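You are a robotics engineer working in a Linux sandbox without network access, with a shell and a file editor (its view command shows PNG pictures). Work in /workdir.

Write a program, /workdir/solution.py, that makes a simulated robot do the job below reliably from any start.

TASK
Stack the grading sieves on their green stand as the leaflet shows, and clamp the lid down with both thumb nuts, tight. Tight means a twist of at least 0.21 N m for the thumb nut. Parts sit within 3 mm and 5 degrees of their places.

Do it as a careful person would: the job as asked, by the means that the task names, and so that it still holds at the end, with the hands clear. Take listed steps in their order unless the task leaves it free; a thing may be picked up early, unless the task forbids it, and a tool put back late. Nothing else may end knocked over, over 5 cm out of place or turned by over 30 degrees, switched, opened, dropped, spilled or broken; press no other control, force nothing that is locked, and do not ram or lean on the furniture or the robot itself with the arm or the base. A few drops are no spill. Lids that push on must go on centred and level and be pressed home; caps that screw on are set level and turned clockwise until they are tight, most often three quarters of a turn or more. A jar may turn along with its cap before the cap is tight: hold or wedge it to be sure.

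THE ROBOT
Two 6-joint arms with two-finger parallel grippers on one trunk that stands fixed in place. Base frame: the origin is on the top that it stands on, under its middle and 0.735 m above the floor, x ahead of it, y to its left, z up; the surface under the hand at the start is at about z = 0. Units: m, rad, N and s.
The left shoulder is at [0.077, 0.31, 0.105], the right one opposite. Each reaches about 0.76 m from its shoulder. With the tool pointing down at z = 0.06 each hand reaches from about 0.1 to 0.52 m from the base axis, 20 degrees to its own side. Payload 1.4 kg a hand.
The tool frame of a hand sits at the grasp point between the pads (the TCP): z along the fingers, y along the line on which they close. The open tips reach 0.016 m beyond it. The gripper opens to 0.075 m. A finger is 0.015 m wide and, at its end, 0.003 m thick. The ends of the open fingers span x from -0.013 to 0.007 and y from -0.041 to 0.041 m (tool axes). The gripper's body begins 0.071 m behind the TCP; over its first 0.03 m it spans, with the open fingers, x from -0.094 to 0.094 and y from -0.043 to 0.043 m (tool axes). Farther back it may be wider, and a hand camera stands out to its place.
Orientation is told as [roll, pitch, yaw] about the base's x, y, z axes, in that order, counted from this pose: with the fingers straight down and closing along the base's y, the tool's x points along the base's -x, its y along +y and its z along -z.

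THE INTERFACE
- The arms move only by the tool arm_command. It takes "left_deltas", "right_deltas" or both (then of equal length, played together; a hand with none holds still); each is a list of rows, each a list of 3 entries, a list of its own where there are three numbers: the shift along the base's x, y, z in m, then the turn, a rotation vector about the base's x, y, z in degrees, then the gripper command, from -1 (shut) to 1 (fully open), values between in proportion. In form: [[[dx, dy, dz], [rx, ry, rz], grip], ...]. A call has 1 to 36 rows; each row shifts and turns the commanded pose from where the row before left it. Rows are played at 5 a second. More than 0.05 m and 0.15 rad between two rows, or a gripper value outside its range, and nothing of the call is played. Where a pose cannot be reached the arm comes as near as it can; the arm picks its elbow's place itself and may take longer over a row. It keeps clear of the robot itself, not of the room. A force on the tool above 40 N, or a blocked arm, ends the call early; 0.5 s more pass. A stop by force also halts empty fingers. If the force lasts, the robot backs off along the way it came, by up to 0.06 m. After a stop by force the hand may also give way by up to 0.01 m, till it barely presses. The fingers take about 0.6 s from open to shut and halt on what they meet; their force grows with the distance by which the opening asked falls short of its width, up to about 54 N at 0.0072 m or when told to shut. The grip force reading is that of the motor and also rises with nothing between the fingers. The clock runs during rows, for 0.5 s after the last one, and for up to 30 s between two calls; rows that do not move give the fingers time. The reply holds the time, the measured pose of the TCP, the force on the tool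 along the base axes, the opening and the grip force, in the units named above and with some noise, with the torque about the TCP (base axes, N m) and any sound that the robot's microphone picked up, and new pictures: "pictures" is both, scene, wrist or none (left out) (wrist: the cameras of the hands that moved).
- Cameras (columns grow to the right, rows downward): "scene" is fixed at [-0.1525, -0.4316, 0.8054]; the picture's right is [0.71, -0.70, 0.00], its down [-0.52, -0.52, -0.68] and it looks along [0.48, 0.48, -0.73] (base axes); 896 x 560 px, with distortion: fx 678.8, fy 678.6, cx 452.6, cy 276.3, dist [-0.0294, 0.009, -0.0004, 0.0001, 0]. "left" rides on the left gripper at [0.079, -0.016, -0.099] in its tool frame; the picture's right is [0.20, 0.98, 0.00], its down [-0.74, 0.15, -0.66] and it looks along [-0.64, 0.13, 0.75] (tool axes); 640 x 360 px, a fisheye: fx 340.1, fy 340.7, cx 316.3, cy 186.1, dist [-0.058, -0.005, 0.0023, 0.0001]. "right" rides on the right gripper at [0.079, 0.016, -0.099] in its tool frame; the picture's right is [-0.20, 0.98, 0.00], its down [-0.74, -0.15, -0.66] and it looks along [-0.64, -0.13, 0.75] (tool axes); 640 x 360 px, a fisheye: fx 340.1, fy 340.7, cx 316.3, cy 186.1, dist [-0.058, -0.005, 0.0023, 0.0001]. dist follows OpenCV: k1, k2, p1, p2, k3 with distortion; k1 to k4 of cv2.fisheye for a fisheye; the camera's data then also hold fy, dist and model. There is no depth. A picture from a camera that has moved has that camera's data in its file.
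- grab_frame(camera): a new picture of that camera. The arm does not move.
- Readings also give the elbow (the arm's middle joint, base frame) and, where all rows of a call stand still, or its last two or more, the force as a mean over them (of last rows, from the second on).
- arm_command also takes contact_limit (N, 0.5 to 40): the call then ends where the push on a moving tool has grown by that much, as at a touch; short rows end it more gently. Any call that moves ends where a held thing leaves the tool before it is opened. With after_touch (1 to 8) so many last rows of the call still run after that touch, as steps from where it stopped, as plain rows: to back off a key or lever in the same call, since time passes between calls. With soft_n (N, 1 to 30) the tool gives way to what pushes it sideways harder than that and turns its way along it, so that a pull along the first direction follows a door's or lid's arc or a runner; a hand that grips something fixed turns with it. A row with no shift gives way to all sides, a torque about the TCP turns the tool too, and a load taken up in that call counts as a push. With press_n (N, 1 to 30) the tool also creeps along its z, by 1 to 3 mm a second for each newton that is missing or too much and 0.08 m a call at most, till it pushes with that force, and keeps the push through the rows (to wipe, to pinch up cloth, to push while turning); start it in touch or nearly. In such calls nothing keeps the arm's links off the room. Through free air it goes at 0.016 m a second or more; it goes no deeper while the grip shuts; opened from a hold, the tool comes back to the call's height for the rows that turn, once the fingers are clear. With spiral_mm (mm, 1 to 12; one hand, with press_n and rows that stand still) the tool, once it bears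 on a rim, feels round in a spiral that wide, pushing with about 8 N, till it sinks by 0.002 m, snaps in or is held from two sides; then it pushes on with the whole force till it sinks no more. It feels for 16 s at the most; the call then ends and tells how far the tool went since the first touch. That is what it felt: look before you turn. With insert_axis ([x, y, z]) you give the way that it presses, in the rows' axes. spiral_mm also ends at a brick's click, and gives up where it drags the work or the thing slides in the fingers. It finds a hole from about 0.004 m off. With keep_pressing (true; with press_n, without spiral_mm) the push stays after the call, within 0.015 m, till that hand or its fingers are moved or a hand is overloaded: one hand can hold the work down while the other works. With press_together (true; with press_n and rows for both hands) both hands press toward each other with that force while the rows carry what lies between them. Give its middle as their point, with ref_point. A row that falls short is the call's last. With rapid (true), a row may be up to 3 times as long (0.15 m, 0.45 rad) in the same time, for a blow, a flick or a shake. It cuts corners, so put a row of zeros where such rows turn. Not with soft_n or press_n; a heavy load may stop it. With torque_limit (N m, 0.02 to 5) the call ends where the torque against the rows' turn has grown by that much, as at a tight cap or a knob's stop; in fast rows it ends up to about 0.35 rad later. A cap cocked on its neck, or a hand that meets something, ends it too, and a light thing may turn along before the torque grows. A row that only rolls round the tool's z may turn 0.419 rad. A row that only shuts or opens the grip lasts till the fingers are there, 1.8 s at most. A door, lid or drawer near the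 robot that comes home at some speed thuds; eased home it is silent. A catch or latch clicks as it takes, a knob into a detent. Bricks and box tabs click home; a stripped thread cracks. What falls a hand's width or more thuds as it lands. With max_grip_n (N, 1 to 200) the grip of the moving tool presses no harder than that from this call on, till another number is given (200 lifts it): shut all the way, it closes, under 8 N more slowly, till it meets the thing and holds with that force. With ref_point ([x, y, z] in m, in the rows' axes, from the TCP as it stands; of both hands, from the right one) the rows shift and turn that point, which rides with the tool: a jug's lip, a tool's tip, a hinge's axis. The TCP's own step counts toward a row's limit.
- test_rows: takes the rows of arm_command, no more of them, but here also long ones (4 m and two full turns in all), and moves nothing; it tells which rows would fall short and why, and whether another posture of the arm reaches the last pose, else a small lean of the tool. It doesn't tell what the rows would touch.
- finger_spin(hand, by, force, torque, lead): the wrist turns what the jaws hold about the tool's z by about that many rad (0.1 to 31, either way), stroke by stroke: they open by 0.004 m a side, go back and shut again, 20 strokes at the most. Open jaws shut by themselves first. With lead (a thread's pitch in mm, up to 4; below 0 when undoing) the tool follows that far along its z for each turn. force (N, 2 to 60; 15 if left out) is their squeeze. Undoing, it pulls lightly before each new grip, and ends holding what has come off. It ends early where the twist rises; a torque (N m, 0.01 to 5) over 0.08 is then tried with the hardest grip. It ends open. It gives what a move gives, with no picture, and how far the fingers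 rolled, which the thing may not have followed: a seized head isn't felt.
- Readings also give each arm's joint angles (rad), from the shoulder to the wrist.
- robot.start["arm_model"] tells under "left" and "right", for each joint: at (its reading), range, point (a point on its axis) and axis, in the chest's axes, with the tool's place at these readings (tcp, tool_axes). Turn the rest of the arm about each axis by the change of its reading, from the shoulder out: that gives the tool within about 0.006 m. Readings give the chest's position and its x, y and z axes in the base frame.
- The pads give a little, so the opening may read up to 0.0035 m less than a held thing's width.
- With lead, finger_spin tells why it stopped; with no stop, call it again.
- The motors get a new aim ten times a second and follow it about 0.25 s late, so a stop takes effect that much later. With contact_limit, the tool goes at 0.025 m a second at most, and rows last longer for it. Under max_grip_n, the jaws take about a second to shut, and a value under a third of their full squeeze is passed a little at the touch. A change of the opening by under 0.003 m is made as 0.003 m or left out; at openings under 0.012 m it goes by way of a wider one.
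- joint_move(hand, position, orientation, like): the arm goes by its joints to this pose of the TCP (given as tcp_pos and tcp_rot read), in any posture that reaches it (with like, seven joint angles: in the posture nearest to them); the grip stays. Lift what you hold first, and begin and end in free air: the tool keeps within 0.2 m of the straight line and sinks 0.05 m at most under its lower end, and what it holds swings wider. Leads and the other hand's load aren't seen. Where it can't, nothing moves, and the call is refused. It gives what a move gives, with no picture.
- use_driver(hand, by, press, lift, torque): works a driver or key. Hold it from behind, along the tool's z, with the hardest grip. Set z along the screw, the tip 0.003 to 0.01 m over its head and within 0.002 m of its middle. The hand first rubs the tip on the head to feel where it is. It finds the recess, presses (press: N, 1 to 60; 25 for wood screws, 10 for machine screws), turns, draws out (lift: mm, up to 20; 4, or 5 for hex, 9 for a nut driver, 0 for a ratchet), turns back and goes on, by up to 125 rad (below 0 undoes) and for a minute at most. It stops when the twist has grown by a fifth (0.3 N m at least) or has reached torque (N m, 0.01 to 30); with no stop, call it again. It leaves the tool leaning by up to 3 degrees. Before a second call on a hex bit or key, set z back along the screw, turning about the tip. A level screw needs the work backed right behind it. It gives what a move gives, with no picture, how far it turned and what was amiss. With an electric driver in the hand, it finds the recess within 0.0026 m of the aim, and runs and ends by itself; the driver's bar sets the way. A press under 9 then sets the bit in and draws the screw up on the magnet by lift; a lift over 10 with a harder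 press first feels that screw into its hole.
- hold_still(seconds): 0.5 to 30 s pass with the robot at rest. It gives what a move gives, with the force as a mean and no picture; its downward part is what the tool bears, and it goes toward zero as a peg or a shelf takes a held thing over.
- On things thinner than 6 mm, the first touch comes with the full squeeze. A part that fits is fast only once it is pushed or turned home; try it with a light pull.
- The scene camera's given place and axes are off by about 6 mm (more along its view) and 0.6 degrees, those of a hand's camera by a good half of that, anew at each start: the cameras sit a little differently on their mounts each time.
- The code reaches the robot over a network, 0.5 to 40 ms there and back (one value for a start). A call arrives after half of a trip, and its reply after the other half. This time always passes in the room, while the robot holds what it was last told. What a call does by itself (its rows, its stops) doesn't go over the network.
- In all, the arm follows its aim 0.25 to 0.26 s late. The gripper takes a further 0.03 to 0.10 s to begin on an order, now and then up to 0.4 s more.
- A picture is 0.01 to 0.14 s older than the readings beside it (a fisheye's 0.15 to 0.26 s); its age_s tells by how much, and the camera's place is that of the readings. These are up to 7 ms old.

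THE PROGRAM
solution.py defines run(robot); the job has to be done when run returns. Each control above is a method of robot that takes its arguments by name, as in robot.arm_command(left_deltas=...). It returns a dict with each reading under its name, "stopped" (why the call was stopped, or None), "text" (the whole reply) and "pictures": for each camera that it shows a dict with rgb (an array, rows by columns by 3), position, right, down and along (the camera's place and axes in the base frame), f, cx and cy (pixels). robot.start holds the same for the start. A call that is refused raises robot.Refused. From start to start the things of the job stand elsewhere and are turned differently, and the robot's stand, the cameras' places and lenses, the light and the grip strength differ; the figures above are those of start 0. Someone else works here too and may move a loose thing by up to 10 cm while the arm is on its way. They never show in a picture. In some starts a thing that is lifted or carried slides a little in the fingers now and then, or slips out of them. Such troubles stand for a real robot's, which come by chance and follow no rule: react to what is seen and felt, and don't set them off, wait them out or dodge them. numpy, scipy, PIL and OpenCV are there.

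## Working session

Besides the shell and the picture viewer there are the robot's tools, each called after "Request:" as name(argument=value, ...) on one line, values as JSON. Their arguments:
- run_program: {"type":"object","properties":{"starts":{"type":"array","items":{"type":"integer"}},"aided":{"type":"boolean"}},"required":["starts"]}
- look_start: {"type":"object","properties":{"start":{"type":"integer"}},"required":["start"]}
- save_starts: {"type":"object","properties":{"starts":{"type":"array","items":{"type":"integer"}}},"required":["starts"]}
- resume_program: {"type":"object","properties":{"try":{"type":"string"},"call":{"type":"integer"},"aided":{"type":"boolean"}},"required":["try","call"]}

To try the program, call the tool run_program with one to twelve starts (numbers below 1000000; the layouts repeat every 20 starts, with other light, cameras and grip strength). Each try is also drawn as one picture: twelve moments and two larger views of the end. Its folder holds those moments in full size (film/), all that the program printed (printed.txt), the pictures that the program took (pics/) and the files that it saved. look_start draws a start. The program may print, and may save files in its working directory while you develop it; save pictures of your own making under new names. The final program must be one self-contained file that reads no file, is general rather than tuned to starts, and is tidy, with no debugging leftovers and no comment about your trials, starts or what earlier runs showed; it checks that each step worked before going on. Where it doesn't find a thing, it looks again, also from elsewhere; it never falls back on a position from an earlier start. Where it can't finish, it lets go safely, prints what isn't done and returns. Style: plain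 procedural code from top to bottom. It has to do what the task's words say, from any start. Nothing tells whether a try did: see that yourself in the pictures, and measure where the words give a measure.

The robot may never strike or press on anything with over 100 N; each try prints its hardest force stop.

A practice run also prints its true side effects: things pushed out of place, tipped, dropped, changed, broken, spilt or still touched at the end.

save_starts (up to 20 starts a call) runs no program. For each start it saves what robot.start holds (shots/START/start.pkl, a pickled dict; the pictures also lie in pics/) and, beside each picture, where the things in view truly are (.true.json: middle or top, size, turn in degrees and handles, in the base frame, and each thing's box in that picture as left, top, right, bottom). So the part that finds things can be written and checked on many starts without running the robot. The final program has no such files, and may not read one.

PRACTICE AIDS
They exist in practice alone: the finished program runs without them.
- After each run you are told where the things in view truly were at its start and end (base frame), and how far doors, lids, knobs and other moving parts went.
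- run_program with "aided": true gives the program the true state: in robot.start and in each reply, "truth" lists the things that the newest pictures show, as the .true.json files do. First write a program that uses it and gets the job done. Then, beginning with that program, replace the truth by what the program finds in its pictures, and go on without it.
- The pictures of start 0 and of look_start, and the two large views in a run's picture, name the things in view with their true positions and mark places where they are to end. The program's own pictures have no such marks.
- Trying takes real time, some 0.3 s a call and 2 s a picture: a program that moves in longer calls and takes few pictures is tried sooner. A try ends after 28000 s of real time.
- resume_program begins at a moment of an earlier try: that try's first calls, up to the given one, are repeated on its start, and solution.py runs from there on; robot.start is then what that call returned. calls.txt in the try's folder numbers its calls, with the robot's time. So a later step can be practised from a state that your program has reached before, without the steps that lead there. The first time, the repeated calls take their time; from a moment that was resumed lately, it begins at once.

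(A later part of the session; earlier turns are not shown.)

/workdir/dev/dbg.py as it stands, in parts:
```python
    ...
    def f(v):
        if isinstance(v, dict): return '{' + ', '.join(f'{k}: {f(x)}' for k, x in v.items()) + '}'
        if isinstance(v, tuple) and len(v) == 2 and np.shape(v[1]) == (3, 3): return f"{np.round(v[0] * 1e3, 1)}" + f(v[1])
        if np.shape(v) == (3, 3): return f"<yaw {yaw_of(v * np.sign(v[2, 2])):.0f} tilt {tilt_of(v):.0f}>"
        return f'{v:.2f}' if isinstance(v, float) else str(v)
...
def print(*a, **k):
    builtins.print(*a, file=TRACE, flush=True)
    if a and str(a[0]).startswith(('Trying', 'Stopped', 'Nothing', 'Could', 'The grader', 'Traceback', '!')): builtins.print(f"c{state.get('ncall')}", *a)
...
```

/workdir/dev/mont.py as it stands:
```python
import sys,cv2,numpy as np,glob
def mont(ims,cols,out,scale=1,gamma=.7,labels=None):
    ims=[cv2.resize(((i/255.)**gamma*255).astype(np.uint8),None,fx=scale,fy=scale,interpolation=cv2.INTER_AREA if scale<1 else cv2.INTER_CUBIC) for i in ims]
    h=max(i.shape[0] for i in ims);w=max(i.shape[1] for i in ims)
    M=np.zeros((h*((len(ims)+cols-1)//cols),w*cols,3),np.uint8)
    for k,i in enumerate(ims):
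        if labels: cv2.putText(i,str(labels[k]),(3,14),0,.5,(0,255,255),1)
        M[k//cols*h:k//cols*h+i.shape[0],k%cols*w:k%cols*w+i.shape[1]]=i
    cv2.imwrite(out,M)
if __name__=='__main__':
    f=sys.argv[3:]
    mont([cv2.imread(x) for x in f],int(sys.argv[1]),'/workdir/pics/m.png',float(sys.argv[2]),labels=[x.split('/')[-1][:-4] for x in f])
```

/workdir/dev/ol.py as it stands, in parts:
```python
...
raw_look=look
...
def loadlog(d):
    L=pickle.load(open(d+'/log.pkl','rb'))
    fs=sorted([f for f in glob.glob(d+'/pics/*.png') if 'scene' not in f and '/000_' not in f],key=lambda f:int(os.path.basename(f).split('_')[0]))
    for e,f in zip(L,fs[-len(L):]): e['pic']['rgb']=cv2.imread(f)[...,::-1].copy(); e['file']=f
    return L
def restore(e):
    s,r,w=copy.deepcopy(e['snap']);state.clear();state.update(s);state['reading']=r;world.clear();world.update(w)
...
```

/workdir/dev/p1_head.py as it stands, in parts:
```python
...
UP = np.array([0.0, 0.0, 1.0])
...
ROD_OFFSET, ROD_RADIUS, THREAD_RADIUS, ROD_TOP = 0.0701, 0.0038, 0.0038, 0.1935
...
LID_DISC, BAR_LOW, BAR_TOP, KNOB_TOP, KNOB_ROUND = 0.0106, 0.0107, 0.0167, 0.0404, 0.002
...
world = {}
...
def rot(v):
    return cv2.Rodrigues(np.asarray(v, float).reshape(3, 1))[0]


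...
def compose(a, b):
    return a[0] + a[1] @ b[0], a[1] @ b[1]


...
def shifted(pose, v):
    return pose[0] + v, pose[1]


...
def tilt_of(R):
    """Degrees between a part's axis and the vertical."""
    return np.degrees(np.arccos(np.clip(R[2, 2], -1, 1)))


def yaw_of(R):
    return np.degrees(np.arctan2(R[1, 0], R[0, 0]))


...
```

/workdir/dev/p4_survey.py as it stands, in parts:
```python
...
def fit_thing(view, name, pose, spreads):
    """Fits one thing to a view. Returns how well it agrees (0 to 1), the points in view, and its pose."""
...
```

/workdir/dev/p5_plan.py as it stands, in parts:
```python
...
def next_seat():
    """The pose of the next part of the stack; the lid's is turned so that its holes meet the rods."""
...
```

```bash
cd /workdir && ls runs/049_start551 | head -30; ls runs/049_start551 | wc -l; grep -n "" runs/049_start551/trace.txt | sed -n '/c17[0-9]/,$p' | cut -c1-220 | head -120
```

```text
calls.txt
end.pkl
film
film.png
log.pkl
look000.jpg
look001.jpg
look002.jpg
look003.jpg
look004.jpg
look005.jpg
look006.jpg
look007.jpg
look008.jpg
look009.jpg
look010.jpg
look011.jpg
look012.jpg
look013.jpg
look014.jpg
look015.jpg
look016.jpg
look017.jpg
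look018.jpg
look019.jpg
look020.jpg
look021.jpg
look022.jpg
look023.jpg
look024.jpg
194
119:   look38 c170 l ok d [ 0.1  0.1 -0.1] [0. 0. 0.] sd [0.2 0.3 0.2] board:36/0.94 plate:38/0.89 seat:11/0.91 rods:34/0.94 pan:20/0.60 fine:28/0.82 medium:25/0.64 coarse:31/0.61 lid:184/0.97 | lid [399.2 -59.8  38. ] t
120:   look39 c172 l ok d [-1.5 -1.3  1.1] [ 0.   0.3 -0.3] sd [0.4 0.3 0.5] board:74/0.99 plate:2/1.00 rods:1/1.00 tips:48/1.00 coarse:16/0.81 lid:184/0.93 | lid [282.8 140.  193.5] tilt 1.5
121:   look40 c174 l ok d [-0.1 -1.1  0.3] [-0.   0.1  0. ] sd [0.3 0.2 0.6] board:68/0.96 rods:18/1.00 tips:39/1.00 coarse:1/0.00 lid:184/0.95 | lid [349.3 140.9 192. ] tilt 1.9
122:>> insert c174 t270.6 left
123:   look41 c178 l ok d [-0.1  0.3 -0. ] [0. 0. 0.] sd [0.3 0.2 0.6] board:56/0.95 rods:11/0.91 tips:48/0.98 coarse:5/0.60 lid:184/0.97 | lid [356.1 138.9 193.7] tilt 0.1
124:   offset [0. 0.] 0.00
125:   STOP arm_command stopped in row 2 (left hand): the held thing left the tool; the commanded pose is now the measured one
126:Trying again: the left arm did not get there (stopped in row 2 (left hand): the held thing left the tool; the commanded pose is now the measured one).
127:>> recover c181 t277.7
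128:>> stack c183 t279.5 lid
129:>> find c183 t279.5 lid
130:   lid lid 0.50 98 [356.5 141.3 163. ]<yaw 90 tilt 0>
131:>> look_at c183 t279.5
132:>> look_at c183 t279.5
133:   look42 c186 r ok d [1.3 0.7 4.7] [ 0.7  0.2 -0.4] sd [0.2 0.3 0.2] board:93/0.98 plate:81/0.98 seat:20/0.85 rods:29/0.86 pan:36/0.81 fine:54/0.91 medium:46/0.93 coarse:54/0.50
134:   lid lid 0.33 111 [101.2 293.1   0. ]<yaw -8 tilt 0>
135:>> look_at c186 t293.8
136:   look43 c188 r ok d [-1.9 -0.7 -1.5] [-0.1 -0.  -0.1] sd [0.4 0.4 0.4] board:84/0.98 plate:88/0.97 seat:20/0.85 rods:53/0.74 tips:5/0.60 pan:36/0.89 fine:46/0.87 medium:34/0.76 coarse:30/0.77
137:   lid lid 0.42 49 [368.3 152.1  26.2]<yaw 53 tilt 0>
138:>> look_at c188 t300.7
139:   look44 c191 r ok d [2.2 2.1 4.3] [ 0.5 -0.4  0.3] sd [0.3 0.3 0.2] board:64/0.98 plate:83/0.99 seat:20/0.70 rods:40/0.97 tips:44/0.73 pan:36/0.92 fine:60/0.80 medium:60/0.88 coarse:117/0.68
140:   lid lid 0.47 115 [361.  135.4 163. ]<yaw 57 tilt 0>
141:>> look_at c191 t306.6
142:   look45 c194 l ok d [ 1.5 -1.2  0.4] [-0.  -0.1  0.2] sd [0.5 0.3 0.2] board:64/0.95 plate:21/0.57 seat:2/0.00 rods:36/1.00 tips:24/0.75 pan:8/0.50 fine:25/0.76 medium:33/0.82 coarse:66/0.77
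143:   lid lid 0.37 42 [433.6  68.2   9. ]<yaw 63 tilt 0>
144:>> look_at c194 t316.6
145:   look46 c197 r ok d [-0.7 -1.  -2.4] [-0.3  0.  -0. ] sd [0.4 0.5 0.6] board:133/0.99 plate:78/0.99 seat:20/0.55 rods:40/0.95 pan:34/0.91 fine:57/0.77 medium:56/0.77 coarse:29/0.86
146:   lid lid 0.38 130 [ 8.5 31.   0. ]<yaw 88 tilt 0>
147:>> look_at c197 t327.3
148:   look47 c199 r ok d [ 0.9  0.  -3.2] [-0.1 -0.1 -0.1] sd [0.2 0.3 0.1] board:77/0.97 plate:26/0.92 seat:3/1.00 rods:34/0.59 tips:22/0.68 pan:10/0.70 fine:34/0.82 medium:32/0.88 coarse:53/0.62
149:   lid lid 0.69 42 [359.7 137.2 163. ]<yaw 68 tilt 0>
150:   plan lid {rating: 1.07, hand: left, grip: [-0.   1.7 34.4]<yaw -90 tilt 150>, axes: <yaw -1 tilt 150>}
151:>> pick c199 t332.9 lid
152:   look48 c203 l ok d [-0.5  1.1  0.4] [-0.1 -0.1  0.2] sd [0.6 0.4 0.8] board:41/0.98 tips:43/0.23 coarse:15/0.00 lid:156/0.24 | lid [357.9 133.2 164.9] tilt 4.3
153:   lid lid 0.34 168 [358.7 135.7 163. ]<yaw 91 tilt 0>
154:Trying again: the lid is not where it was.
155:>> recover c203 t351.1
156:>> stack c203 t351.1 lid
157:>> find c203 t351.1 lid
158:   lid lid 0.46 98 [356.2 140.2 163. ]<yaw 89 tilt 0>
159:>> look_at c203 t351.1
160:>> look_at c203 t351.1
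161:   look49 c206 r ok d [ 0.3 -0.2  1.5] [0. 0. 0.] sd [0.2 0.3 0.2] board:95/0.97 plate:82/0.99 seat:20/0.85 rods:26/1.00 tips:7/0.43 pan:36/0.81 fine:52/0.92 medium:42/0.90 coarse:50/0.48
162:   lid lid 0.31 136 [137.8 290.9   0. ]<yaw 48 tilt 0>
163:>> look_at c206 t367.0
164:   look50 c208 r ok d [-0.6  0.3 -0.2] [0. 0. 0.] sd [0.3 0.3 0.3] board:83/0.98 plate:88/0.97 seat:20/0.85 rods:53/0.77 tips:12/0.25 pan:36/0.92 fine:47/0.85 medium:36/0.83 coarse:29/0.72
165:   lid lid 0.41 55 [373.  146.7  26.2]<yaw 77 tilt 0>
166:>> look_at c208 t374.7
167:   look51 c210 r ok d [-0.5 -1.3  1.8] [0.2 0.1 0.4] sd [0.4 0.3 0.1] board:64/0.97 plate:28/0.86 seat:7/0.57 rods:40/0.90 tips:24/0.88 pan:15/0.93 fine:48/0.94 medium:43/0.88 coarse:80/0.74
168:   lid lid 0.46 85 [359.1 139.6 163. ]<yaw 62 tilt 0>
169:>> look_at c210 t380.4
170:   look52 c213 l ok d [ 0.4 -0.2  0.1] [ 0.  0. -0.] sd [0.4 0.3 0.2] board:65/0.95 plate:22/0.68 seat:2/0.00 rods:38/1.00 tips:24/0.71 pan:9/0.56 fine:26/0.73 medium:35/0.86 coarse:69/0.70
171:   lid lid 0.39 69 [353.3 137.1 163. ]<yaw 119 tilt 0>
172:>> look_at c213 t390.8
173:   look53 c217 r ok d [ 0.2 -0.  -1. ] [ 0.  -0.  -0.1] sd [0.4 0.5 0.5] board:133/0.99 plate:81/0.99 seat:20/0.40 rods:40/0.93 pan:35/0.86 fine:57/0.79 medium:56/0.77 coarse:30/0.87
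174:   lid lid 0.38 127 [ 9.3 32.2  0. ]<yaw 99 tilt 0>
175:>> look_at c217 t401.8
176:   look54 c219 r ok d [ 0.3 -0.3 -0.9] [-0.1 -0.   0.1] sd [0.2 0.2 0.1] board:78/0.97 plate:26/0.92 seat:4/1.00 rods:34/0.68 tips:22/0.68 pan:11/0.64 fine:34/0.82 medium:32/0.84 coarse:52/0.65
177:   lid lid 0.69 42 [360.7 138.9 163. ]<yaw 63 tilt 0>
178:   plan lid {rating: 1.09, hand: left, grip: [ 0.5  1.5 34.2]<yaw -110 tilt 142>, axes: <yaw -21 tilt 142>}
179:>> pick c219 t407.4 lid
180:   look55 c224 l ok d [-1.1 -0.4 -0.5] [-0.2  0.1 -0.1] sd [0.9 1.2 1.2] board:34/0.91 tips:17/0.06 lid:186/0.29 | lid [369.5 135.2 167.1] tilt 5.9
181:   lid lid 0.26 90 [ 367.3 -464.1    0. ]<yaw 137 tilt 0>
182:Trying again: the lid is not where it was.
183:>> recover c224 t426.9
184:>> stack c224 t426.9 lid
185:>> find c224 t426.9 lid
186:   lid lid 0.48 98 [356.3 140.8 163. ]<yaw 89 tilt 0>
187:>> look_at c224 t426.9
188:>> look_at c224 t426.9
189:   look56 c227 r ok d [ 0.  -0.4  0.8] [-0.  -0.1 -0.1] sd [0.2 0.3 0.2] board:95/0.97 plate:81/0.98 seat:20/0.85 rods:25/0.92 tips:9/0.67 pan:36/0.81 fine:52/0.90 medium:42/0.95 coarse:41/0.59
190:   lid lid 0.32 137 [140.2 291.3   0. ]<yaw 50 tilt 0>
191:>> look_at c227 t442.5
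192:   look57 c230 r ok d [-1.8 -0.3 -1.7] [-0.2  0.  -0. ] sd [0.2 0.2 0.2] board:83/0.98 plate:79/0.99 seat:20/0.85 rods:40/0.93 tips:24/0.92 pan:36/0.69 fine:49/0.80 medium:41/0.83 coarse:73/0.73
193:   lid lid 0.39 72 [358.7 137.4 163. ]<yaw 63 tilt 0>
194:>> look_at c230 t448.3
195:   look58 c233 l ok d [ 0.6 -0.3  0.1] [-0.  -0.   0.1] sd [0.4 0.3 0.2] board:65/0.95 plate:22/0.55 seat:2/0.50 rods:37/1.00 tips:24/0.75 pan:9/0.56 fine:26/0.77 medium:35/0.86 coarse:67/0.76
196:   lid lid 0.36 77 [355.2 142.8 163. ]<yaw 24 tilt 0>
197:>> look_at c233 t460.8
198:   look59 c236 r ok d [ 1.  -0.1  1.3] [ 0.1 -0.1 -0.2] sd [0.4 0.4 0.3] board:94/1.00 plate:75/0.99 seat:20/0.65 rods:34/0.97 tips:18/0.78 pan:36/0.92 fine:51/0.92 medium:41/0.93 coarse:70/0.69
199:   lid lid 0.51 67 [353.7 135.3 163. ]<yaw 65 tilt 0>
200:>> look_at c236 t470.7
201:   look60 c239 r ok d [-0.2  0.  -0.8] [0.  0.  0.2] sd [0.2 0.2 0.1] board:78/0.97 plate:25/0.92 seat:3/1.00 rods:34/0.65 tips:22/0.73 pan:9/0.67 fine:34/0.82 medium:31/0.84 coarse:53/0.62
202:   lid lid 0.67 44 [359.1 139.  163. ]<yaw 64 tilt 0>
203:   plan lid {rating: 1.21, hand: left, grip: [ 0.6  1.6 34.4]<yaw -110 tilt 150>, axes: <yaw -21 tilt 150>}
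204:>> pick c239 t479.9 lid
205:   look61 c243 l ok d [0.  0.5 0.1] [-0.1 -0.2  0.2] sd [1. 1. 1.] board:45/0.80 rods:3/0.00 tips:17/0.06 coarse:9/0.22 lid:194/0.27 | lid [372.8 134.7 164.5] tilt 7.3
206:   lid lid 0.26 127 [355.2 134.1 163. ]<yaw 91 tilt 0>
207:Trying again: the lid is not where it was.
208:>> recover c243 t497.6
209:>> stack c243 t497.6 lid
210:>> find c243 t497.6 lid
211:   lid lid 0.48 98 [356.  140.5 163. ]<yaw 89 tilt 0>
212:>> look_at c243 t497.6
213:>> look_at c243 t497.6
214:   look62 c246 r ok d [-0.1  0.1  0.2] [ 0.  -0.  -0.1] sd [0.2 0.3 0.2] board:94/0.98 plate:82/0.99 seat:20/0.90 rods:26/0.88 tips:7/0.00 pan:36/0.81 fine:52/0.92 medium:42/0.95 coarse:45/0.53
215:   lid lid 0.30 117 [135.1 286.5   0. ]<yaw 89 tilt 0>
216:>> look_at c246 t513.5
217:   look63 c248 r ok d [ 0.7  0.3 -0.7] [-0.  -0.   0.1] sd [0.3 0.3 0.3] board:102/0.99 plate:85/0.98 seat:20/0.80 rods:32/0.91 pan:36/0.81 fine:46/0.74 medium:35/0.66 coarse:24/0.75
218:   lid lid 0.37 65 [122.3 400.9   0. ]<yaw 132 tilt 0>
219:>> look_at c248 t518.7
220:   look64 c251 l ok d [-0.1 -0.2 -0.1] [-0.  0. -0.] sd [0.4 0.3 0.2] board:65/0.97 plate:23/0.43 seat:3/0.33 rods:39/1.00 tips:24/0.71 pan:9/0.56 fine:26/0.77 medium:35/0.83 coarse:70/0.77
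221:   lid lid 0.36 72 [356.3 140.1 163. ]<yaw 121 tilt 0>
222:>> look_at c251 t530.2
223:   look65 c254 r ok d [-0.1  0.6  2. ] [ 0.3 -0.   0.2] sd [0.4 0.6 0.5] board:122/1.00 plate:64/1.00 seat:13/0.23 pan:22/1.00 fine:17/0.94 medium:15/0.93 coarse:21/0.86
224:   lid lid 0.11 171 [ 608.6 -229.5    0. ]<yaw 35 tilt 0>
225:>> look_at c254 t540.9
226:   look66 c256 r ok d [ 0.2 -0.2 -1. ] [-0.1  0.   0. ] sd [0.2 0.2 0.1] board:78/0.97 plate:25/0.92 seat:2/1.00 rods:34/0.74 tips:23/0.61 pan:9/0.67 fine:34/0.82 medium:32/0.84 coarse:54/0.56
227:   lid lid 0.47 45 [359.4 139.  163. ]<yaw 58 tilt 0>
228:>> look_at c256 t548.9
229:   look67 c258 r ok d [-0.4  0.7  0.2] [ 0.  -0.1  0.2] sd [0.5 0.5 0.5] board:119/0.99 plate:46/0.59 seat:17/0.65 rods:34/0.94 tips:3/0.67 pan:27/0.74 fine:43/0.95 medium:41/0.93 coarse:37/0.86
230:   lid lid 0 0 None
231:>> look_at c258 t556.5
232:   look68 c260 r ok d [ 0.4 -0.3 -0.6] [-0.1 -0.1 -0.2] sd [0.3 0.5 0.4] board:79/1.00 plate:77/0.97 seat:20/0.75 rods:40/0.93 tips:30/0.87 pan:36/0.97 fine:57/0.93 medium:56/0.95 coarse:72/0.64
233:   lid lid 0.40 68 [ -1.1 593.    0. ]<yaw 120 tilt 0>
234:>> look_at c260 t560.0
235:   look69 c263 l ok d [ 0.1 -0.6 -0.3] [-0.1 -0.   0. ] sd [1.2 1.3 1.3] board:44/1.00
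236:   lid lid 0.15 160 [709.6 339.7   0. ]<yaw 42 tilt 0>
237:>> look_at c263 t571.5
238:   look70 c266 r ok d [1.7 0.  1.4] [ 0.1 -0.3 -0.1] sd [1.4 0.8 1.2] board:48/1.00
```

```bash
cd /workdir && python3 dev/mont.py 2 1.0 runs/049_start551/look041.jpg runs/049_start551/look042.jpg runs/049_start551/look044.jpg runs/049_start551/look048.jpg runs/049_start551/look045.jpg runs/049_start551/look055.jpg; ls runs/049_start551/film runs/049_start551/pics | head -40; cat dev/ol.py; cat dev/b.sh; cat dev/xres3.py
```

```text
runs/049_start551/film:
00_0s.png
01_45s.png
02_129s.png
03_201s.png
04_316s.png
05_457s.png
06_678s.png
07_835s.png
08_1008s.png
09_1240s.png
10_1552s.png
11_1731s.png

runs/049_start551/pics:
000_left.json
000_left.png
000_right.json
000_right.png
000_scene.json
000_scene.png
007_scene.json
007_scene.png
011_right.json
011_right.png
012_scene.json
012_scene.png
015_right.json
015_right.png
020_left.json
020_left.png
026_right.json
026_right.png
032_right.json
032_right.png
039_right.json
039_right.png
042_right.json
042_right.png
046_right.json
import sys,json,glob,os
for f in ('p1_head','p2_vision','p3_motion'): exec(open(f'/workdir/dev/{f}.py').read())
for f in ('p4_survey','p5_plan','p6_task'):
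    if os.path.exists(f'/workdir/dev/{f}.py'): exec(open(f'/workdir/dev/{f}.py').read())
raw_look=look
exec(open('/workdir/dev/dbg.py').read().split('#RUNTIME')[0])
from mont import mont
def loadpic(f):
    p=json.load(open(f[:-4]+'.json')); p['rgb']=cv2.imread(f)[...,::-1].copy(); return p
def loadlog(d):
    L=pickle.load(open(d+'/log.pkl','rb'))
    fs=sorted([f for f in glob.glob(d+'/pics/*.png') if 'scene' not in f and '/000_' not in f],key=lambda f:int(os.path.basename(f).split('_')[0]))
    for e,f in zip(L,fs[-len(L):]): e['pic']['rgb']=cv2.imread(f)[...,::-1].copy(); e['file']=f
    return L
def restore(e):
    s,r,w=copy.deepcopy(e['snap']);state.clear();state.update(s);state['reading']=r;world.clear();world.update(w)
def rundir(n): return glob.glob(f'/workdir/runs/{int(n):03d}_*')[0]
#!/bin/bash
cd /workdir/dev; ./mk.sh p1_head.py p2_vision.py p3_motion.py p4_survey.py p5_plan.py p6_task.py dbg.py "$@"
def _run(robot):
    import json
    resume(robot, '/workdir/dev/s536.pkl')
    f = '/workdir/runs/045_start536/pics/009_scene.png'
    p = json.load(open(f[:-4] + '.json')); p['rgb'] = cv2.imread(f)[..., ::-1].copy()
    kept = dict(world); assert find_fixture(camera(p)); world.update(kept)
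    state['aim'] = {hand: read_pose(hand) for hand in SIDE}

    try:
        keep_trying(start_nut, 'first nut')
        for hand in SIDE:
            keep_trying(park, hand)
        tell('leaflet', 'nut'); print('! done')
    except Mishap as mishap:
        give_up(mishap)
```

View /workdir/pics/m.png

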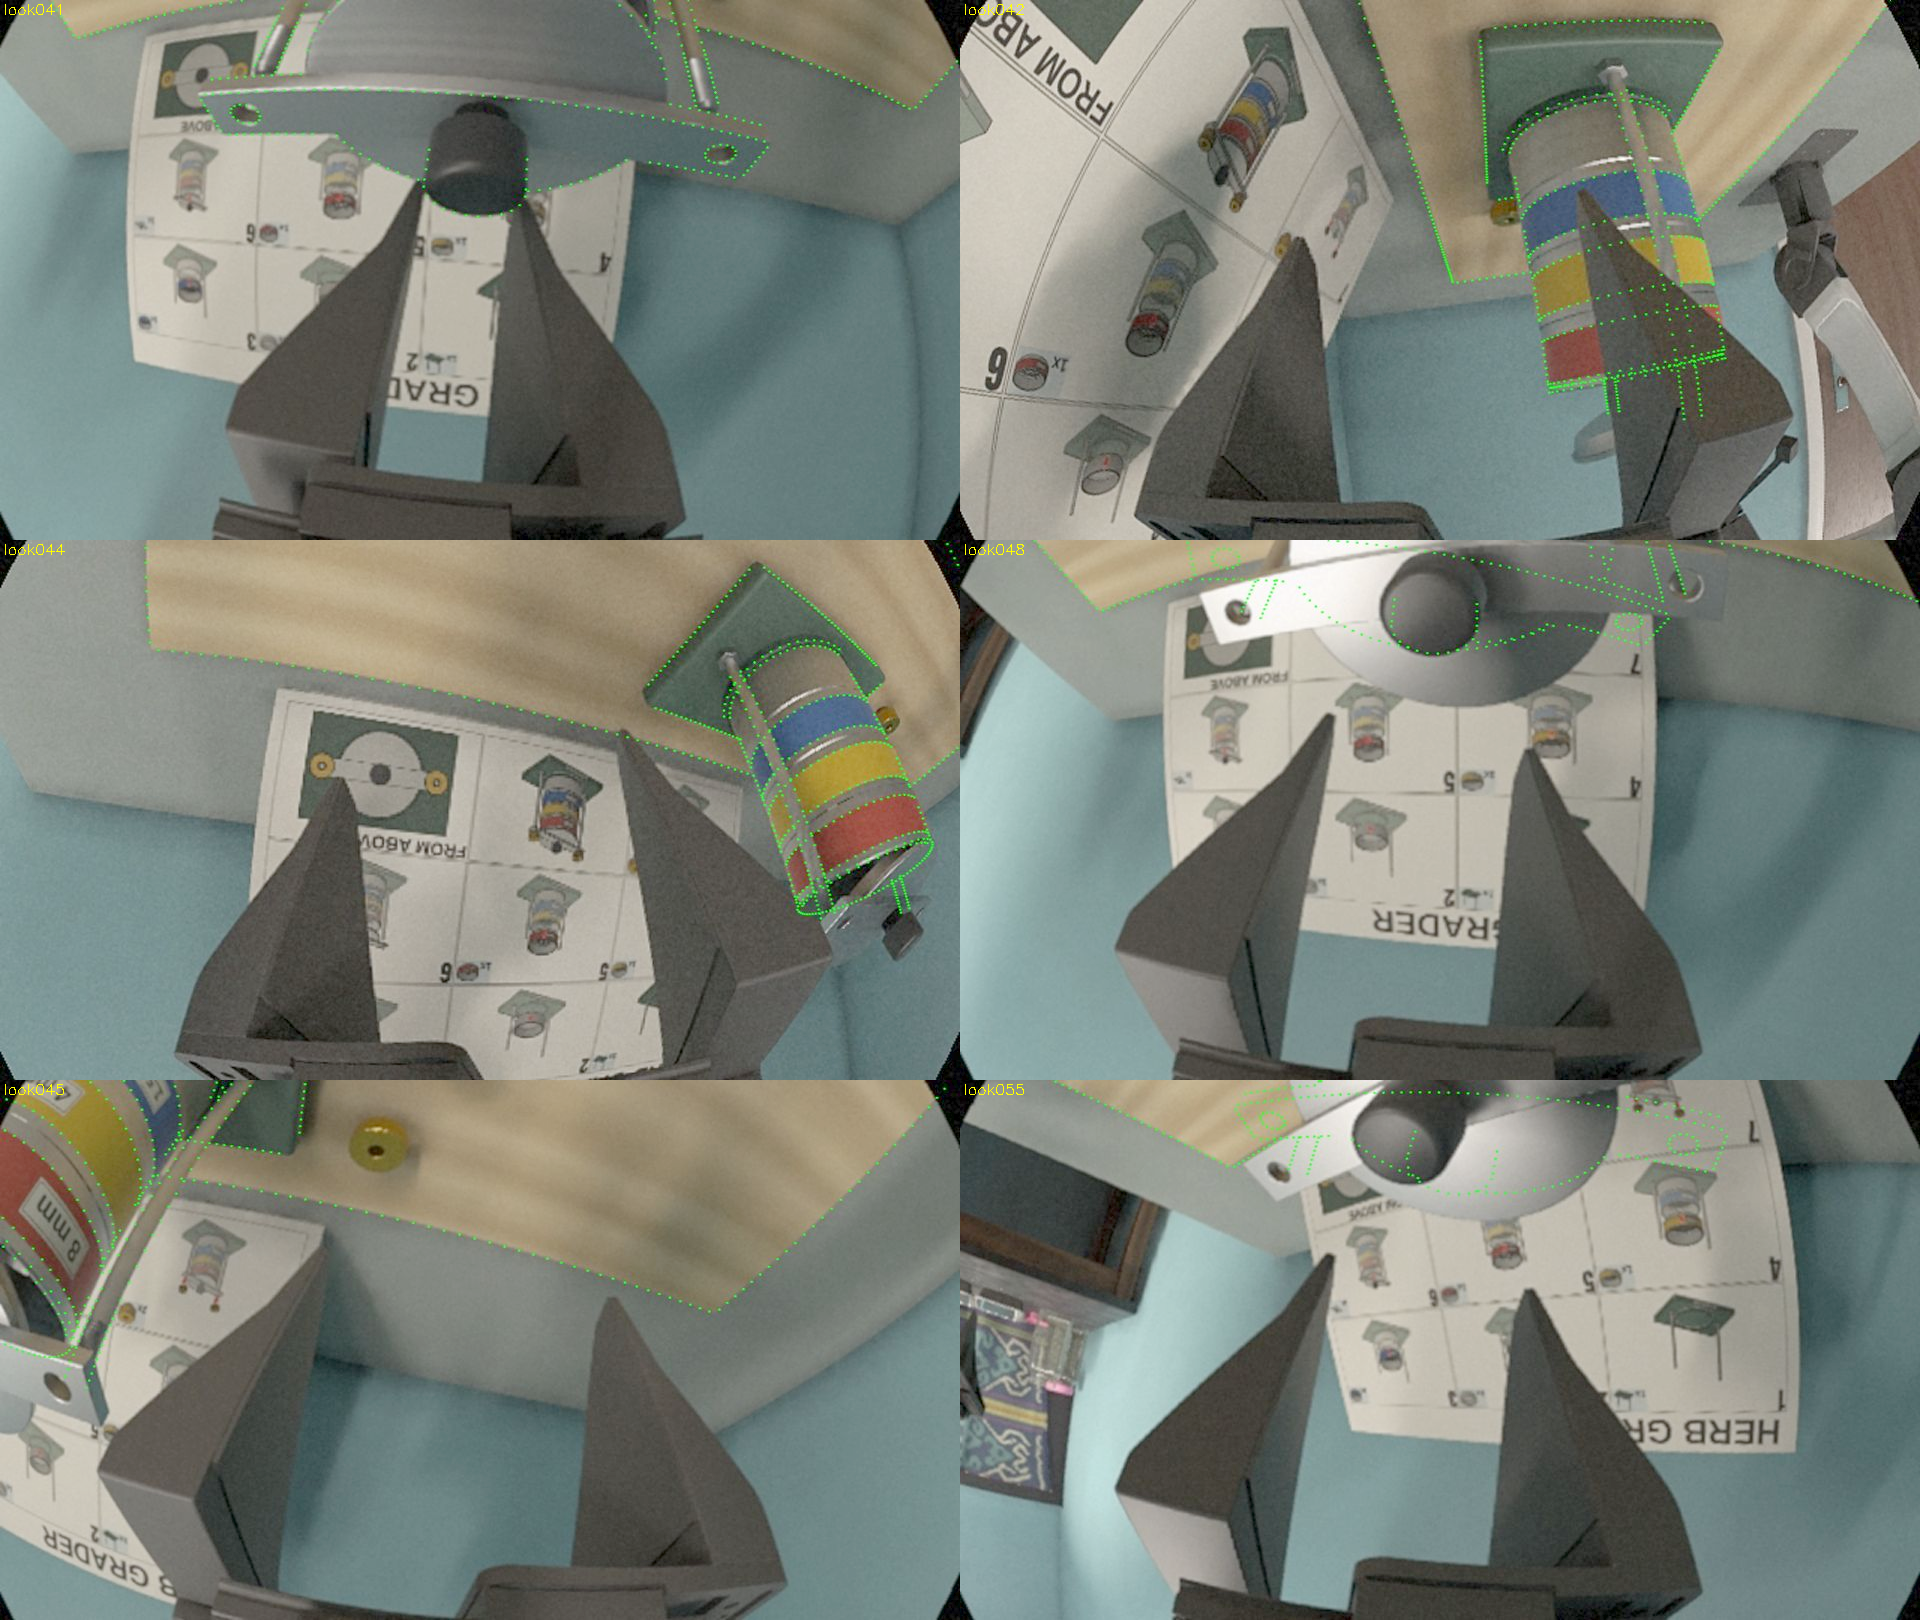

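```bash
cd /workdir && ls runs/049_start551/pics/*scene.png; cat dev/dbg.py; python3 - <<'E'
import cv2,glob
fs=sorted(glob.glob('/workdir/runs/049_start551/pics/*scene.png'),key=lambda f:int(f.split('/')[-1].split('_')[0]))
im=cv2.imread(fs[-1]); print(fs[-1]); cv2.imwrite('/workdir/pics/m.png',cv2.resize(im[40:330,230:630],None,fx=3,fy=3,interpolation=cv2.INTER_CUBIC))
E
```

```text
runs/049_start551/pics/000_scene.png
runs/049_start551/pics/007_scene.png
runs/049_start551/pics/012_scene.png
runs/049_start551/pics/259_scene.png
runs/049_start551/pics/291_scene.png
runs/049_start551/pics/323_scene.png
runs/049_start551/pics/351_scene.png
runs/049_start551/pics/412_scene.png
runs/049_start551/pics/475_scene.png
runs/049_start551/pics/542_scene.png
runs/049_start551/pics/603_scene.png
runs/049_start551/pics/666_scene.png
runs/049_start551/pics/728_scene.png
runs/049_start551/pics/787_scene.png
runs/049_start551/pics/800_scene.png


import pickle, copy, traceback, time
np.set_printoptions(precision=4, suppress=True, linewidth=200)
LOG = []
_call, _look = call, look
def call(name, **kw):
    r = _call(name, **kw)
    state['ncall'] = state.get('ncall', 0) + (name != 'grab_frame')
    if r.get('truth'): state['truth'] = {**state.get('truth', {}), **{t['name'] + ('' if t['name'] != 'thumb nut' else str(i)): t for i, t in enumerate(r['truth'])}}; state['truth_now'] = r['truth']
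    if r.get('pictures'): state['pic'] = r['pictures']
    if r.get('stopped'): print('   STOP', name, r['stopped'])
    for l in r.get('text', '').split('\n'):
        if 'sound' in l or 'hear' in l or 'out of reach' in l: print('   SOUND', state['ncall'], l)
    if 't' in r: state['t'] = r['t']
    state['reply'] = r
    return r
def snapshot():
    return copy.deepcopy(({k: v for k, v in state.items() if k not in ('robot', 'reading', 'pic', 'reply', 'truth', 'truth_now', 'scene')}, {k: v for k, v in state['reading'].items() if k.startswith(('left_', 'right_'))}, world))
def overlay(cam, pose, edges, solids=(), scale=1.5):
    im = cv2.resize(((cam['rgb'][..., ::-1] / 255.) ** .75 * 255).astype(np.uint8), None, fx=scale, fy=scale, interpolation=cv2.INTER_CUBIC)
    for e in edges.values():
        for u in project(cam, pose, edge_places(pose[0], e)[~hidden(pose[0], edge_places(pose[0], e), solids)]):
            if np.abs(u).max() < 3000: cv2.circle(im, tuple(np.round(((u + .5) * scale - .5) * 16).astype(int)), 10, (0, 255, 0), -1, cv2.LINE_AA, 4)
    return im
def look(hand, free=None, picture=None, **kw):
    picture = picture or still_picture(hand)
    snap = snapshot(); before = true_pose(hand)
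    fit = _look(hand, free, picture, **kw)
    n = len(LOG)
    LOG.append(dict(hand=hand, free=free, kw=kw, pic={**picture, 'rgb': None}, snap=snap, truth=state.get('truth_now'), x=fit['x'], poses=fit['poses'], tool=fit['tool'], seen=fit['seen'], ncall=state.get('ncall')))
    d = difference(fit['tool'], before)
    print(f"   look{n} c{state.get('ncall')} {hand[0]} {'ok' if fit['located'] else 'LOST'} d", np.round(d[:3] * 1e3, 1), np.round(np.degrees(d[3:]), 1), 'sd', np.round(np.sqrt(np.diag(fit['cov'])[:3]) * 1e3, 1), ' '.join(f'{k}:{a}/{b:.2f}' for k, (a, b) in fit['seen'].items() if a), *[f"| {k} {np.round(fit['poses'][k][0] * 1e3, 1)} tilt {tilt_of(fit['poses'][k][1]):.1f}" for k in free or {}])
    cv2.imwrite(f'look{n:03d}.jpg', overlay(fit['cam'], *fit['model'](fit['x'])), [1, 80])
    return fit
def show(hand, tag=''):
    r = state['reading']; p, R = true_pose(hand); d = difference(read_pose(hand), state['aim'][hand])
    print(tag, 'c%s' % state.get('ncall'), 'p', np.round(p * 1e3, 1), 'lag', np.round(d[:3] * 1e3, 1), np.round(np.degrees(d[3:]), 1), 'F', r[hand + '_contact_force'], 'T', r[hand + '_wrist_torque'], 'open', r[hand + '_opening'], r[hand + '_finger_force'])
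NAMES = {'catch pan': 'pan', 'fine sieve': 'fine', 'medium sieve': 'medium', 'coarse sieve': 'coarse', 'clamp lid': 'lid'}
def world_from_truth(truth):
    n = 0
    for t in truth:
        c, a = np.array(t['centre']), np.radians(t['yaw'])
        if t['name'] in NAMES: world['things'][NAMES[t['name']]] = (at_height(c, t['foot_top_z'][0]), rz(a))
        elif t['name'] == 'thumb nut': world['things'][f'nut{n}'] = (at_height(c, t['foot_top_z'][0]), np.eye(3)); n += 1
        elif t['name'] == 'sieve leaflet': world['leaflet'] = (at_height(c, 0) - [.0965, 0, 0], rz(a + np.pi / 2))
        else: world['stand' if 'stand' in t['name'] else 'board'] = (at_height(c, 0), rz(a + np.pi / 2))
def tell(*names):
    r = call('grab_frame', camera='scene')
    for t in r.get('truth', []):
        if any(n in t['name'] for n in names): print('   TRUE', t['name'], t['centre'], 'yaw', t['yaw'], 'tilt', t['tilt'], t['foot_top_z'])
def save():
    pickle.dump(LOG, open('log.pkl', 'wb')); pickle.dump(snapshot(), open('end.pkl', 'wb'))

def resume(robot, path):
    s, r, w = pickle.load(open(path, 'rb'))
    begin(robot); state.update(s); state['reading'].update(r); state['reading'].update({k: v for k, v in robot.start.items() if k.startswith(('left_', 'right_'))}); world.update(w)
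def note(*a):
    def f(v):
        if isinstance(v, dict): return '{' + ', '.join(f'{k}: {f(x)}' for k, x in v.items()) + '}'
        if isinstance(v, tuple) and len(v) == 2 and np.shape(v[1]) == (3, 3): return f"{np.round(v[0] * 1e3, 1)}" + f(v[1])
        if np.shape(v) == (3, 3): return f"<yaw {yaw_of(v * np.sign(v[2, 2])):.0f} tilt {tilt_of(v):.0f}>"
        return f'{v:.2f}' if isinstance(v, float) else str(v)
    print('  ', *map(f, a))
#RUNTIME
import builtins
TRACE = open('trace.txt', 'w')
def print(*a, **k):
    builtins.print(*a, file=TRACE, flush=True)
    if a and str(a[0]).startswith(('Trying', 'Stopped', 'Nothing', 'Could', 'The grader', 'Traceback', '!')): builtins.print(f"c{state.get('ncall')}", *a)
def traced(fn, after=False):
    def g(*a, **k):
        if not after: print('>>', fn.__name__, f"c{state.get('ncall')} t{state.get('t')}", *[x for x in a if isinstance(x, (str, int))])
        r = fn(*a, **k)
        if after: show(a[0], '     ' + fn.__name__)
        return r
    return g
for _n in ('find', 'pick', 'insert', 'put_down', 'stack', 'start_nut', 'run_down', 'tighten', 'recover', 'study_nut', 'look_at'): globals()[_n] = traced(globals()[_n])
for _n in ('lower',): globals()[_n] = traced(globals()[_n], True)
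_steer = steer
def steer(*a):
    r = _steer(*a); state.setdefault('steps', []).append('%.1f/%.1f/%.1f' % (r[0] * 1e3, r[1] * 1e3, sag_of(a[0]) * 1e3)); return r
_lower = lower
def lower(*a):
    state['steps'] = []
    r = _lower(*a); print('        h/miss/sag', *state['steps']); return r
_run = run
def run(robot):
    t = time.time()
    try: _run(robot)
    except Exception: print(traceback.format_exc())
    print('! calls', state.get('ncall'), 'looks', len(LOG), 'real %.0f s' % (time.time() - t))
    save()
/workdir/runs/049_start551/pics/800_scene.png
```

View /workdir/pics/m.png

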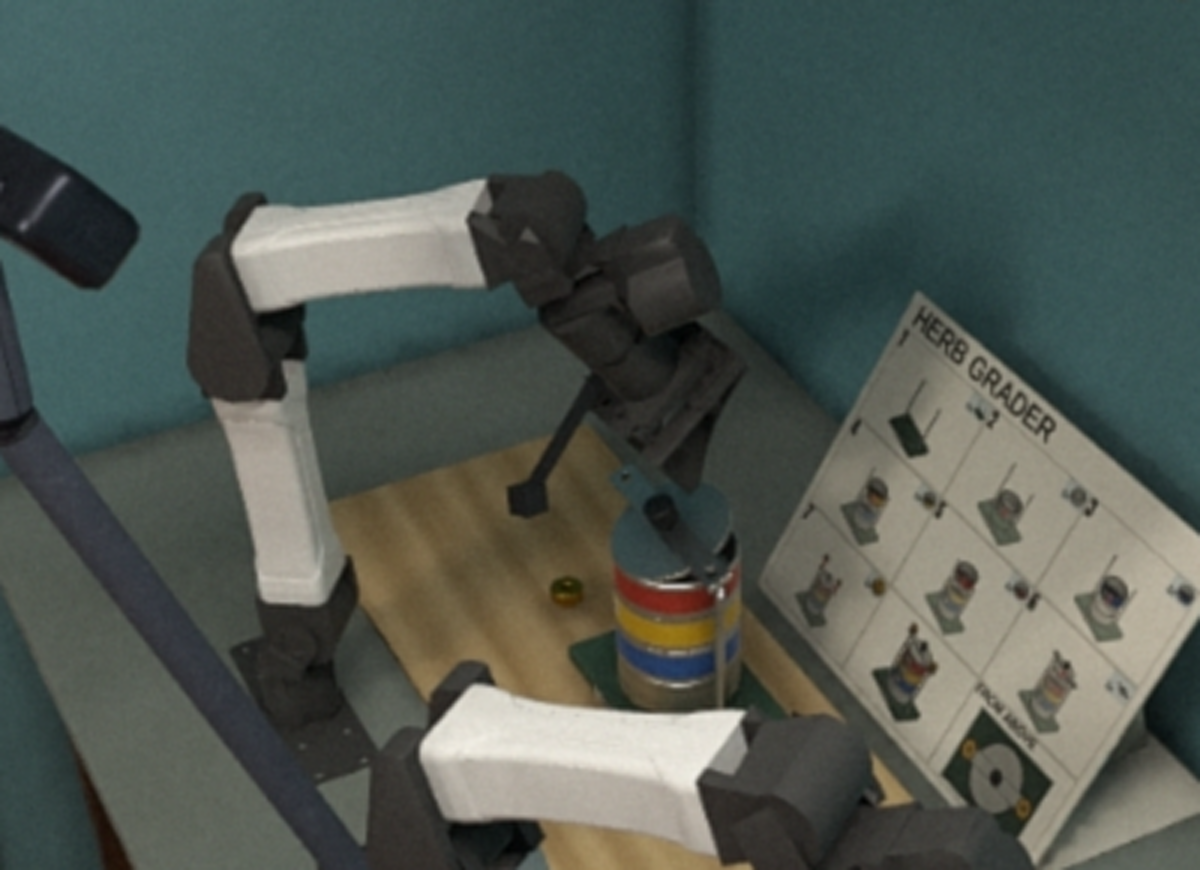

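```bash
cd /workdir/dev && cat > t_lid.py <<'E'
exec(open('ol.py').read())
import time
L=loadlog('/workdir/runs/049_start551')
def perched():
    seat=next_seat()
    top=shifted(seat, UP*(ROD_TOP-BAR_LOW-seat[0][2]))
    out=[]
    for tilt in ((0.45,0,0),(-0.45,0,0),(0,0,0),(0,0.2,0),(0,-0.2,0)):
        R=rot(tilt)
        out.append(compose(top,(UP*BAR_LOW-R@(UP*BAR_LOW)-UP*0.07*abs(tilt[1]),R)))
    return out
for i in range(42,80):
    e=L[i]; restore(e); world['things'].pop('lid',None)
    v=raw_look(e['hand'],None,e['pic'])
    t=time.time()
    fits=[fit_thing(v,'lid',p,[0.005,0.005,0.003,0.1,0.1,0.08]) for p in perched()]
    b=max(fits,key=lambda f:f[0]*np.sqrt(f[1]))
    print(i,e['hand'],' '.join('%.2f/%d'%(f[0],f[1]) for f in fits),np.round(b[2][0]*1e3,1),'tilt %.1f yaw %.0f'%(tilt_of(b[2][1]),yaw_of(b[2][1])),'%.2fs'%(time.time()-t))
E
python3 t_lid.py
```

```text
42 right 0.31/36 0.00/0 0.22/11 0.19/15 0.46/27 [356.  137.9 167.1] tilt 9.0 yaw 91 0.20s
43 right 0.00/0 0.68/9 0.69/15 0.68/14 0.59/15 [356.8 135.6 186.8] tilt 11.8 yaw 88 0.27s
44 right 0.38/114 0.71/132 0.42/101 0.59/57 0.37/151 [355.  142.9 181. ] tilt 21.2 yaw 90 0.22s
45 left 0.49/57 0.82/70 0.39/67 0.35/83 0.31/58 [356.8 136.7 180.3] tilt 23.4 yaw 89 0.22s
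46 right 0.00/0 0.00/0 0.00/0 0.00/0 0.34/35 [353.7 147.  168.4] tilt 20.0 yaw 85 0.28s
47 right 0.53/19 0.73/72 0.84/45 0.48/48 0.48/44 [359.1 143.9 182. ] tilt 21.5 yaw 89 0.22s
48 left 0.21/191 0.77/175 0.77/174 0.34/180 0.36/166 [354.5 139.3 180.3] tilt 21.2 yaw 90 0.33s
49 right 0.31/22 0.00/0 0.29/12 0.07/14 0.36/49 [360.5 143.  167.7] tilt 15.9 yaw 85 0.25s
50 right 0.00/0 0.68/11 0.00/0 0.23/27 0.43/22 [358.3 141.8 183.1] tilt 25.5 yaw 90 0.34s
51 right 0.39/66 0.85/86 0.41/83 0.38/71 0.35/100 [355.2 140.8 181. ] tilt 22.1 yaw 91 0.23s
52 left 0.54/58 0.84/76 0.39/70 0.33/85 0.34/60 [358.  138.1 179. ] tilt 22.2 yaw 91 0.22s
53 right 0.00/0 0.00/0 0.00/0 0.00/0 0.30/41 [354.6 145.7 168. ] tilt 19.7 yaw 87 0.25s
54 right 0.47/19 0.72/70 0.51/20 0.46/53 0.43/47 [358.1 141.7 181.6] tilt 21.6 yaw 92 0.17s
55 left 0.36/139 0.83/121 0.39/147 0.37/115 0.37/113 [354.8 138.3 180.1] tilt 21.3 yaw 90 0.38s
56 right 0.31/23 0.00/0 0.15/12 0.07/13 0.82/27 [353.3 134.9 162.9] tilt 4.9 yaw 90 0.22s
57 right 0.41/43 0.77/57 0.37/56 0.44/74 0.39/85 [354.4 139.2 181.2] tilt 21.6 yaw 90 0.48s
58 left 0.51/56 0.84/73 0.35/65 0.31/83 0.42/71 [357.7 138.3 178.8] tilt 22.0 yaw 91 0.20s
59 right 0.23/21 0.80/60 0.41/48 0.77/29 0.45/66 [355.1 143.6 181. ] tilt 21.0 yaw 90 0.19s
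60 right 0.62/19 0.74/70 0.72/33 0.42/54 0.42/45 [360.3 144.3 182.3] tilt 21.7 yaw 92 0.17s
61 left 0.31/174 0.81/130 0.30/170 0.33/121 0.38/132 [354.3 138.4 179.2] tilt 21.7 yaw 90 0.23s
62 right 0.23/24 0.00/0 0.13/11 0.11/13 0.44/29 [353.9 137.2 167.7] tilt 9.7 yaw 92 0.26s
63 right 0.00/0 0.72/18 0.00/0 0.00/0 0.63/8 [355.5 141.3 181.7] tilt 23.2 yaw 89 0.19s
64 left 0.50/54 0.86/76 0.42/70 0.31/82 0.36/72 [357.9 138.1 179. ] tilt 22.0 yaw 91 0.31s
65 right 0.00/0 0.00/0 0.00/0 0.00/0 0.00/0 [354.5 138.8 182.1] tilt 27.4 yaw 88 0.19s
66 right 0.66/18 0.73/68 0.62/44 0.50/54 0.43/45 [359.9 144.2 182.3] tilt 21.9 yaw 91 0.22s
67 right 0.00/0 0.00/0 0.00/0 0.00/0 0.63/23 [358.4 139.9 166.3] tilt 13.2 yaw 91 0.46s
68 right 0.55/47 0.54/91 0.49/54 0.44/52 0.35/90 [370.  130.4 178.7] tilt 23.5 yaw 86 0.17s
69 left 0.00/0 0.00/0 0.00/0 0.00/0 0.00/0 [352.6 138.4 183.9] tilt 25.8 yaw 89 0.02s
70 right 0.00/0 0.00/0 0.00/0 0.00/0 0.00/0 [352.6 138.4 183.9] tilt 25.8 yaw 89 0.02s
71 left 0.00/0 0.00/0 0.00/0 0.00/0 0.00/0 [352.6 138.4 183.9] tilt 25.8 yaw 89 0.02s
72 left 0.00/0 0.00/0 0.00/0 0.00/0 0.00/0 [352.6 138.4 183.9] tilt 25.8 yaw 89 0.02s
73 left 0.00/0 0.00/0 0.00/0 0.00/0 0.00/0 [352.6 138.4 183.9] tilt 25.8 yaw 89 0.06s
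74 right 0.00/0 0.00/0 0.00/0 0.00/0 0.00/0 [352.6 138.4 183.9] tilt 25.8 yaw 89 0.05s
75 left 0.00/0 0.00/0 0.00/0 0.00/0 0.00/0 [352.6 138.4 183.9] tilt 25.8 yaw 89 0.03s
76 right 0.00/0 0.00/0 0.00/0 0.00/0 0.00/0 [352.6 138.4 183.9] tilt 25.8 yaw 89 0.02s
77 right 0.31/34 0.00/0 0.23/14 0.10/13 0.65/25 [353.1 137.2 163.5] tilt 10.1 yaw 90 0.23s
78 right 0.23/16 0.82/19 0.57/29 0.44/19 0.34/56 [358.8 140.2 182.5] tilt 22.4 yaw 87 0.23s
79 left 0.44/71 0.84/89 0.49/69 0.34/111 0.40/104 [355.5 137.  181. ] tilt 22.2 yaw 90 0.21s
```

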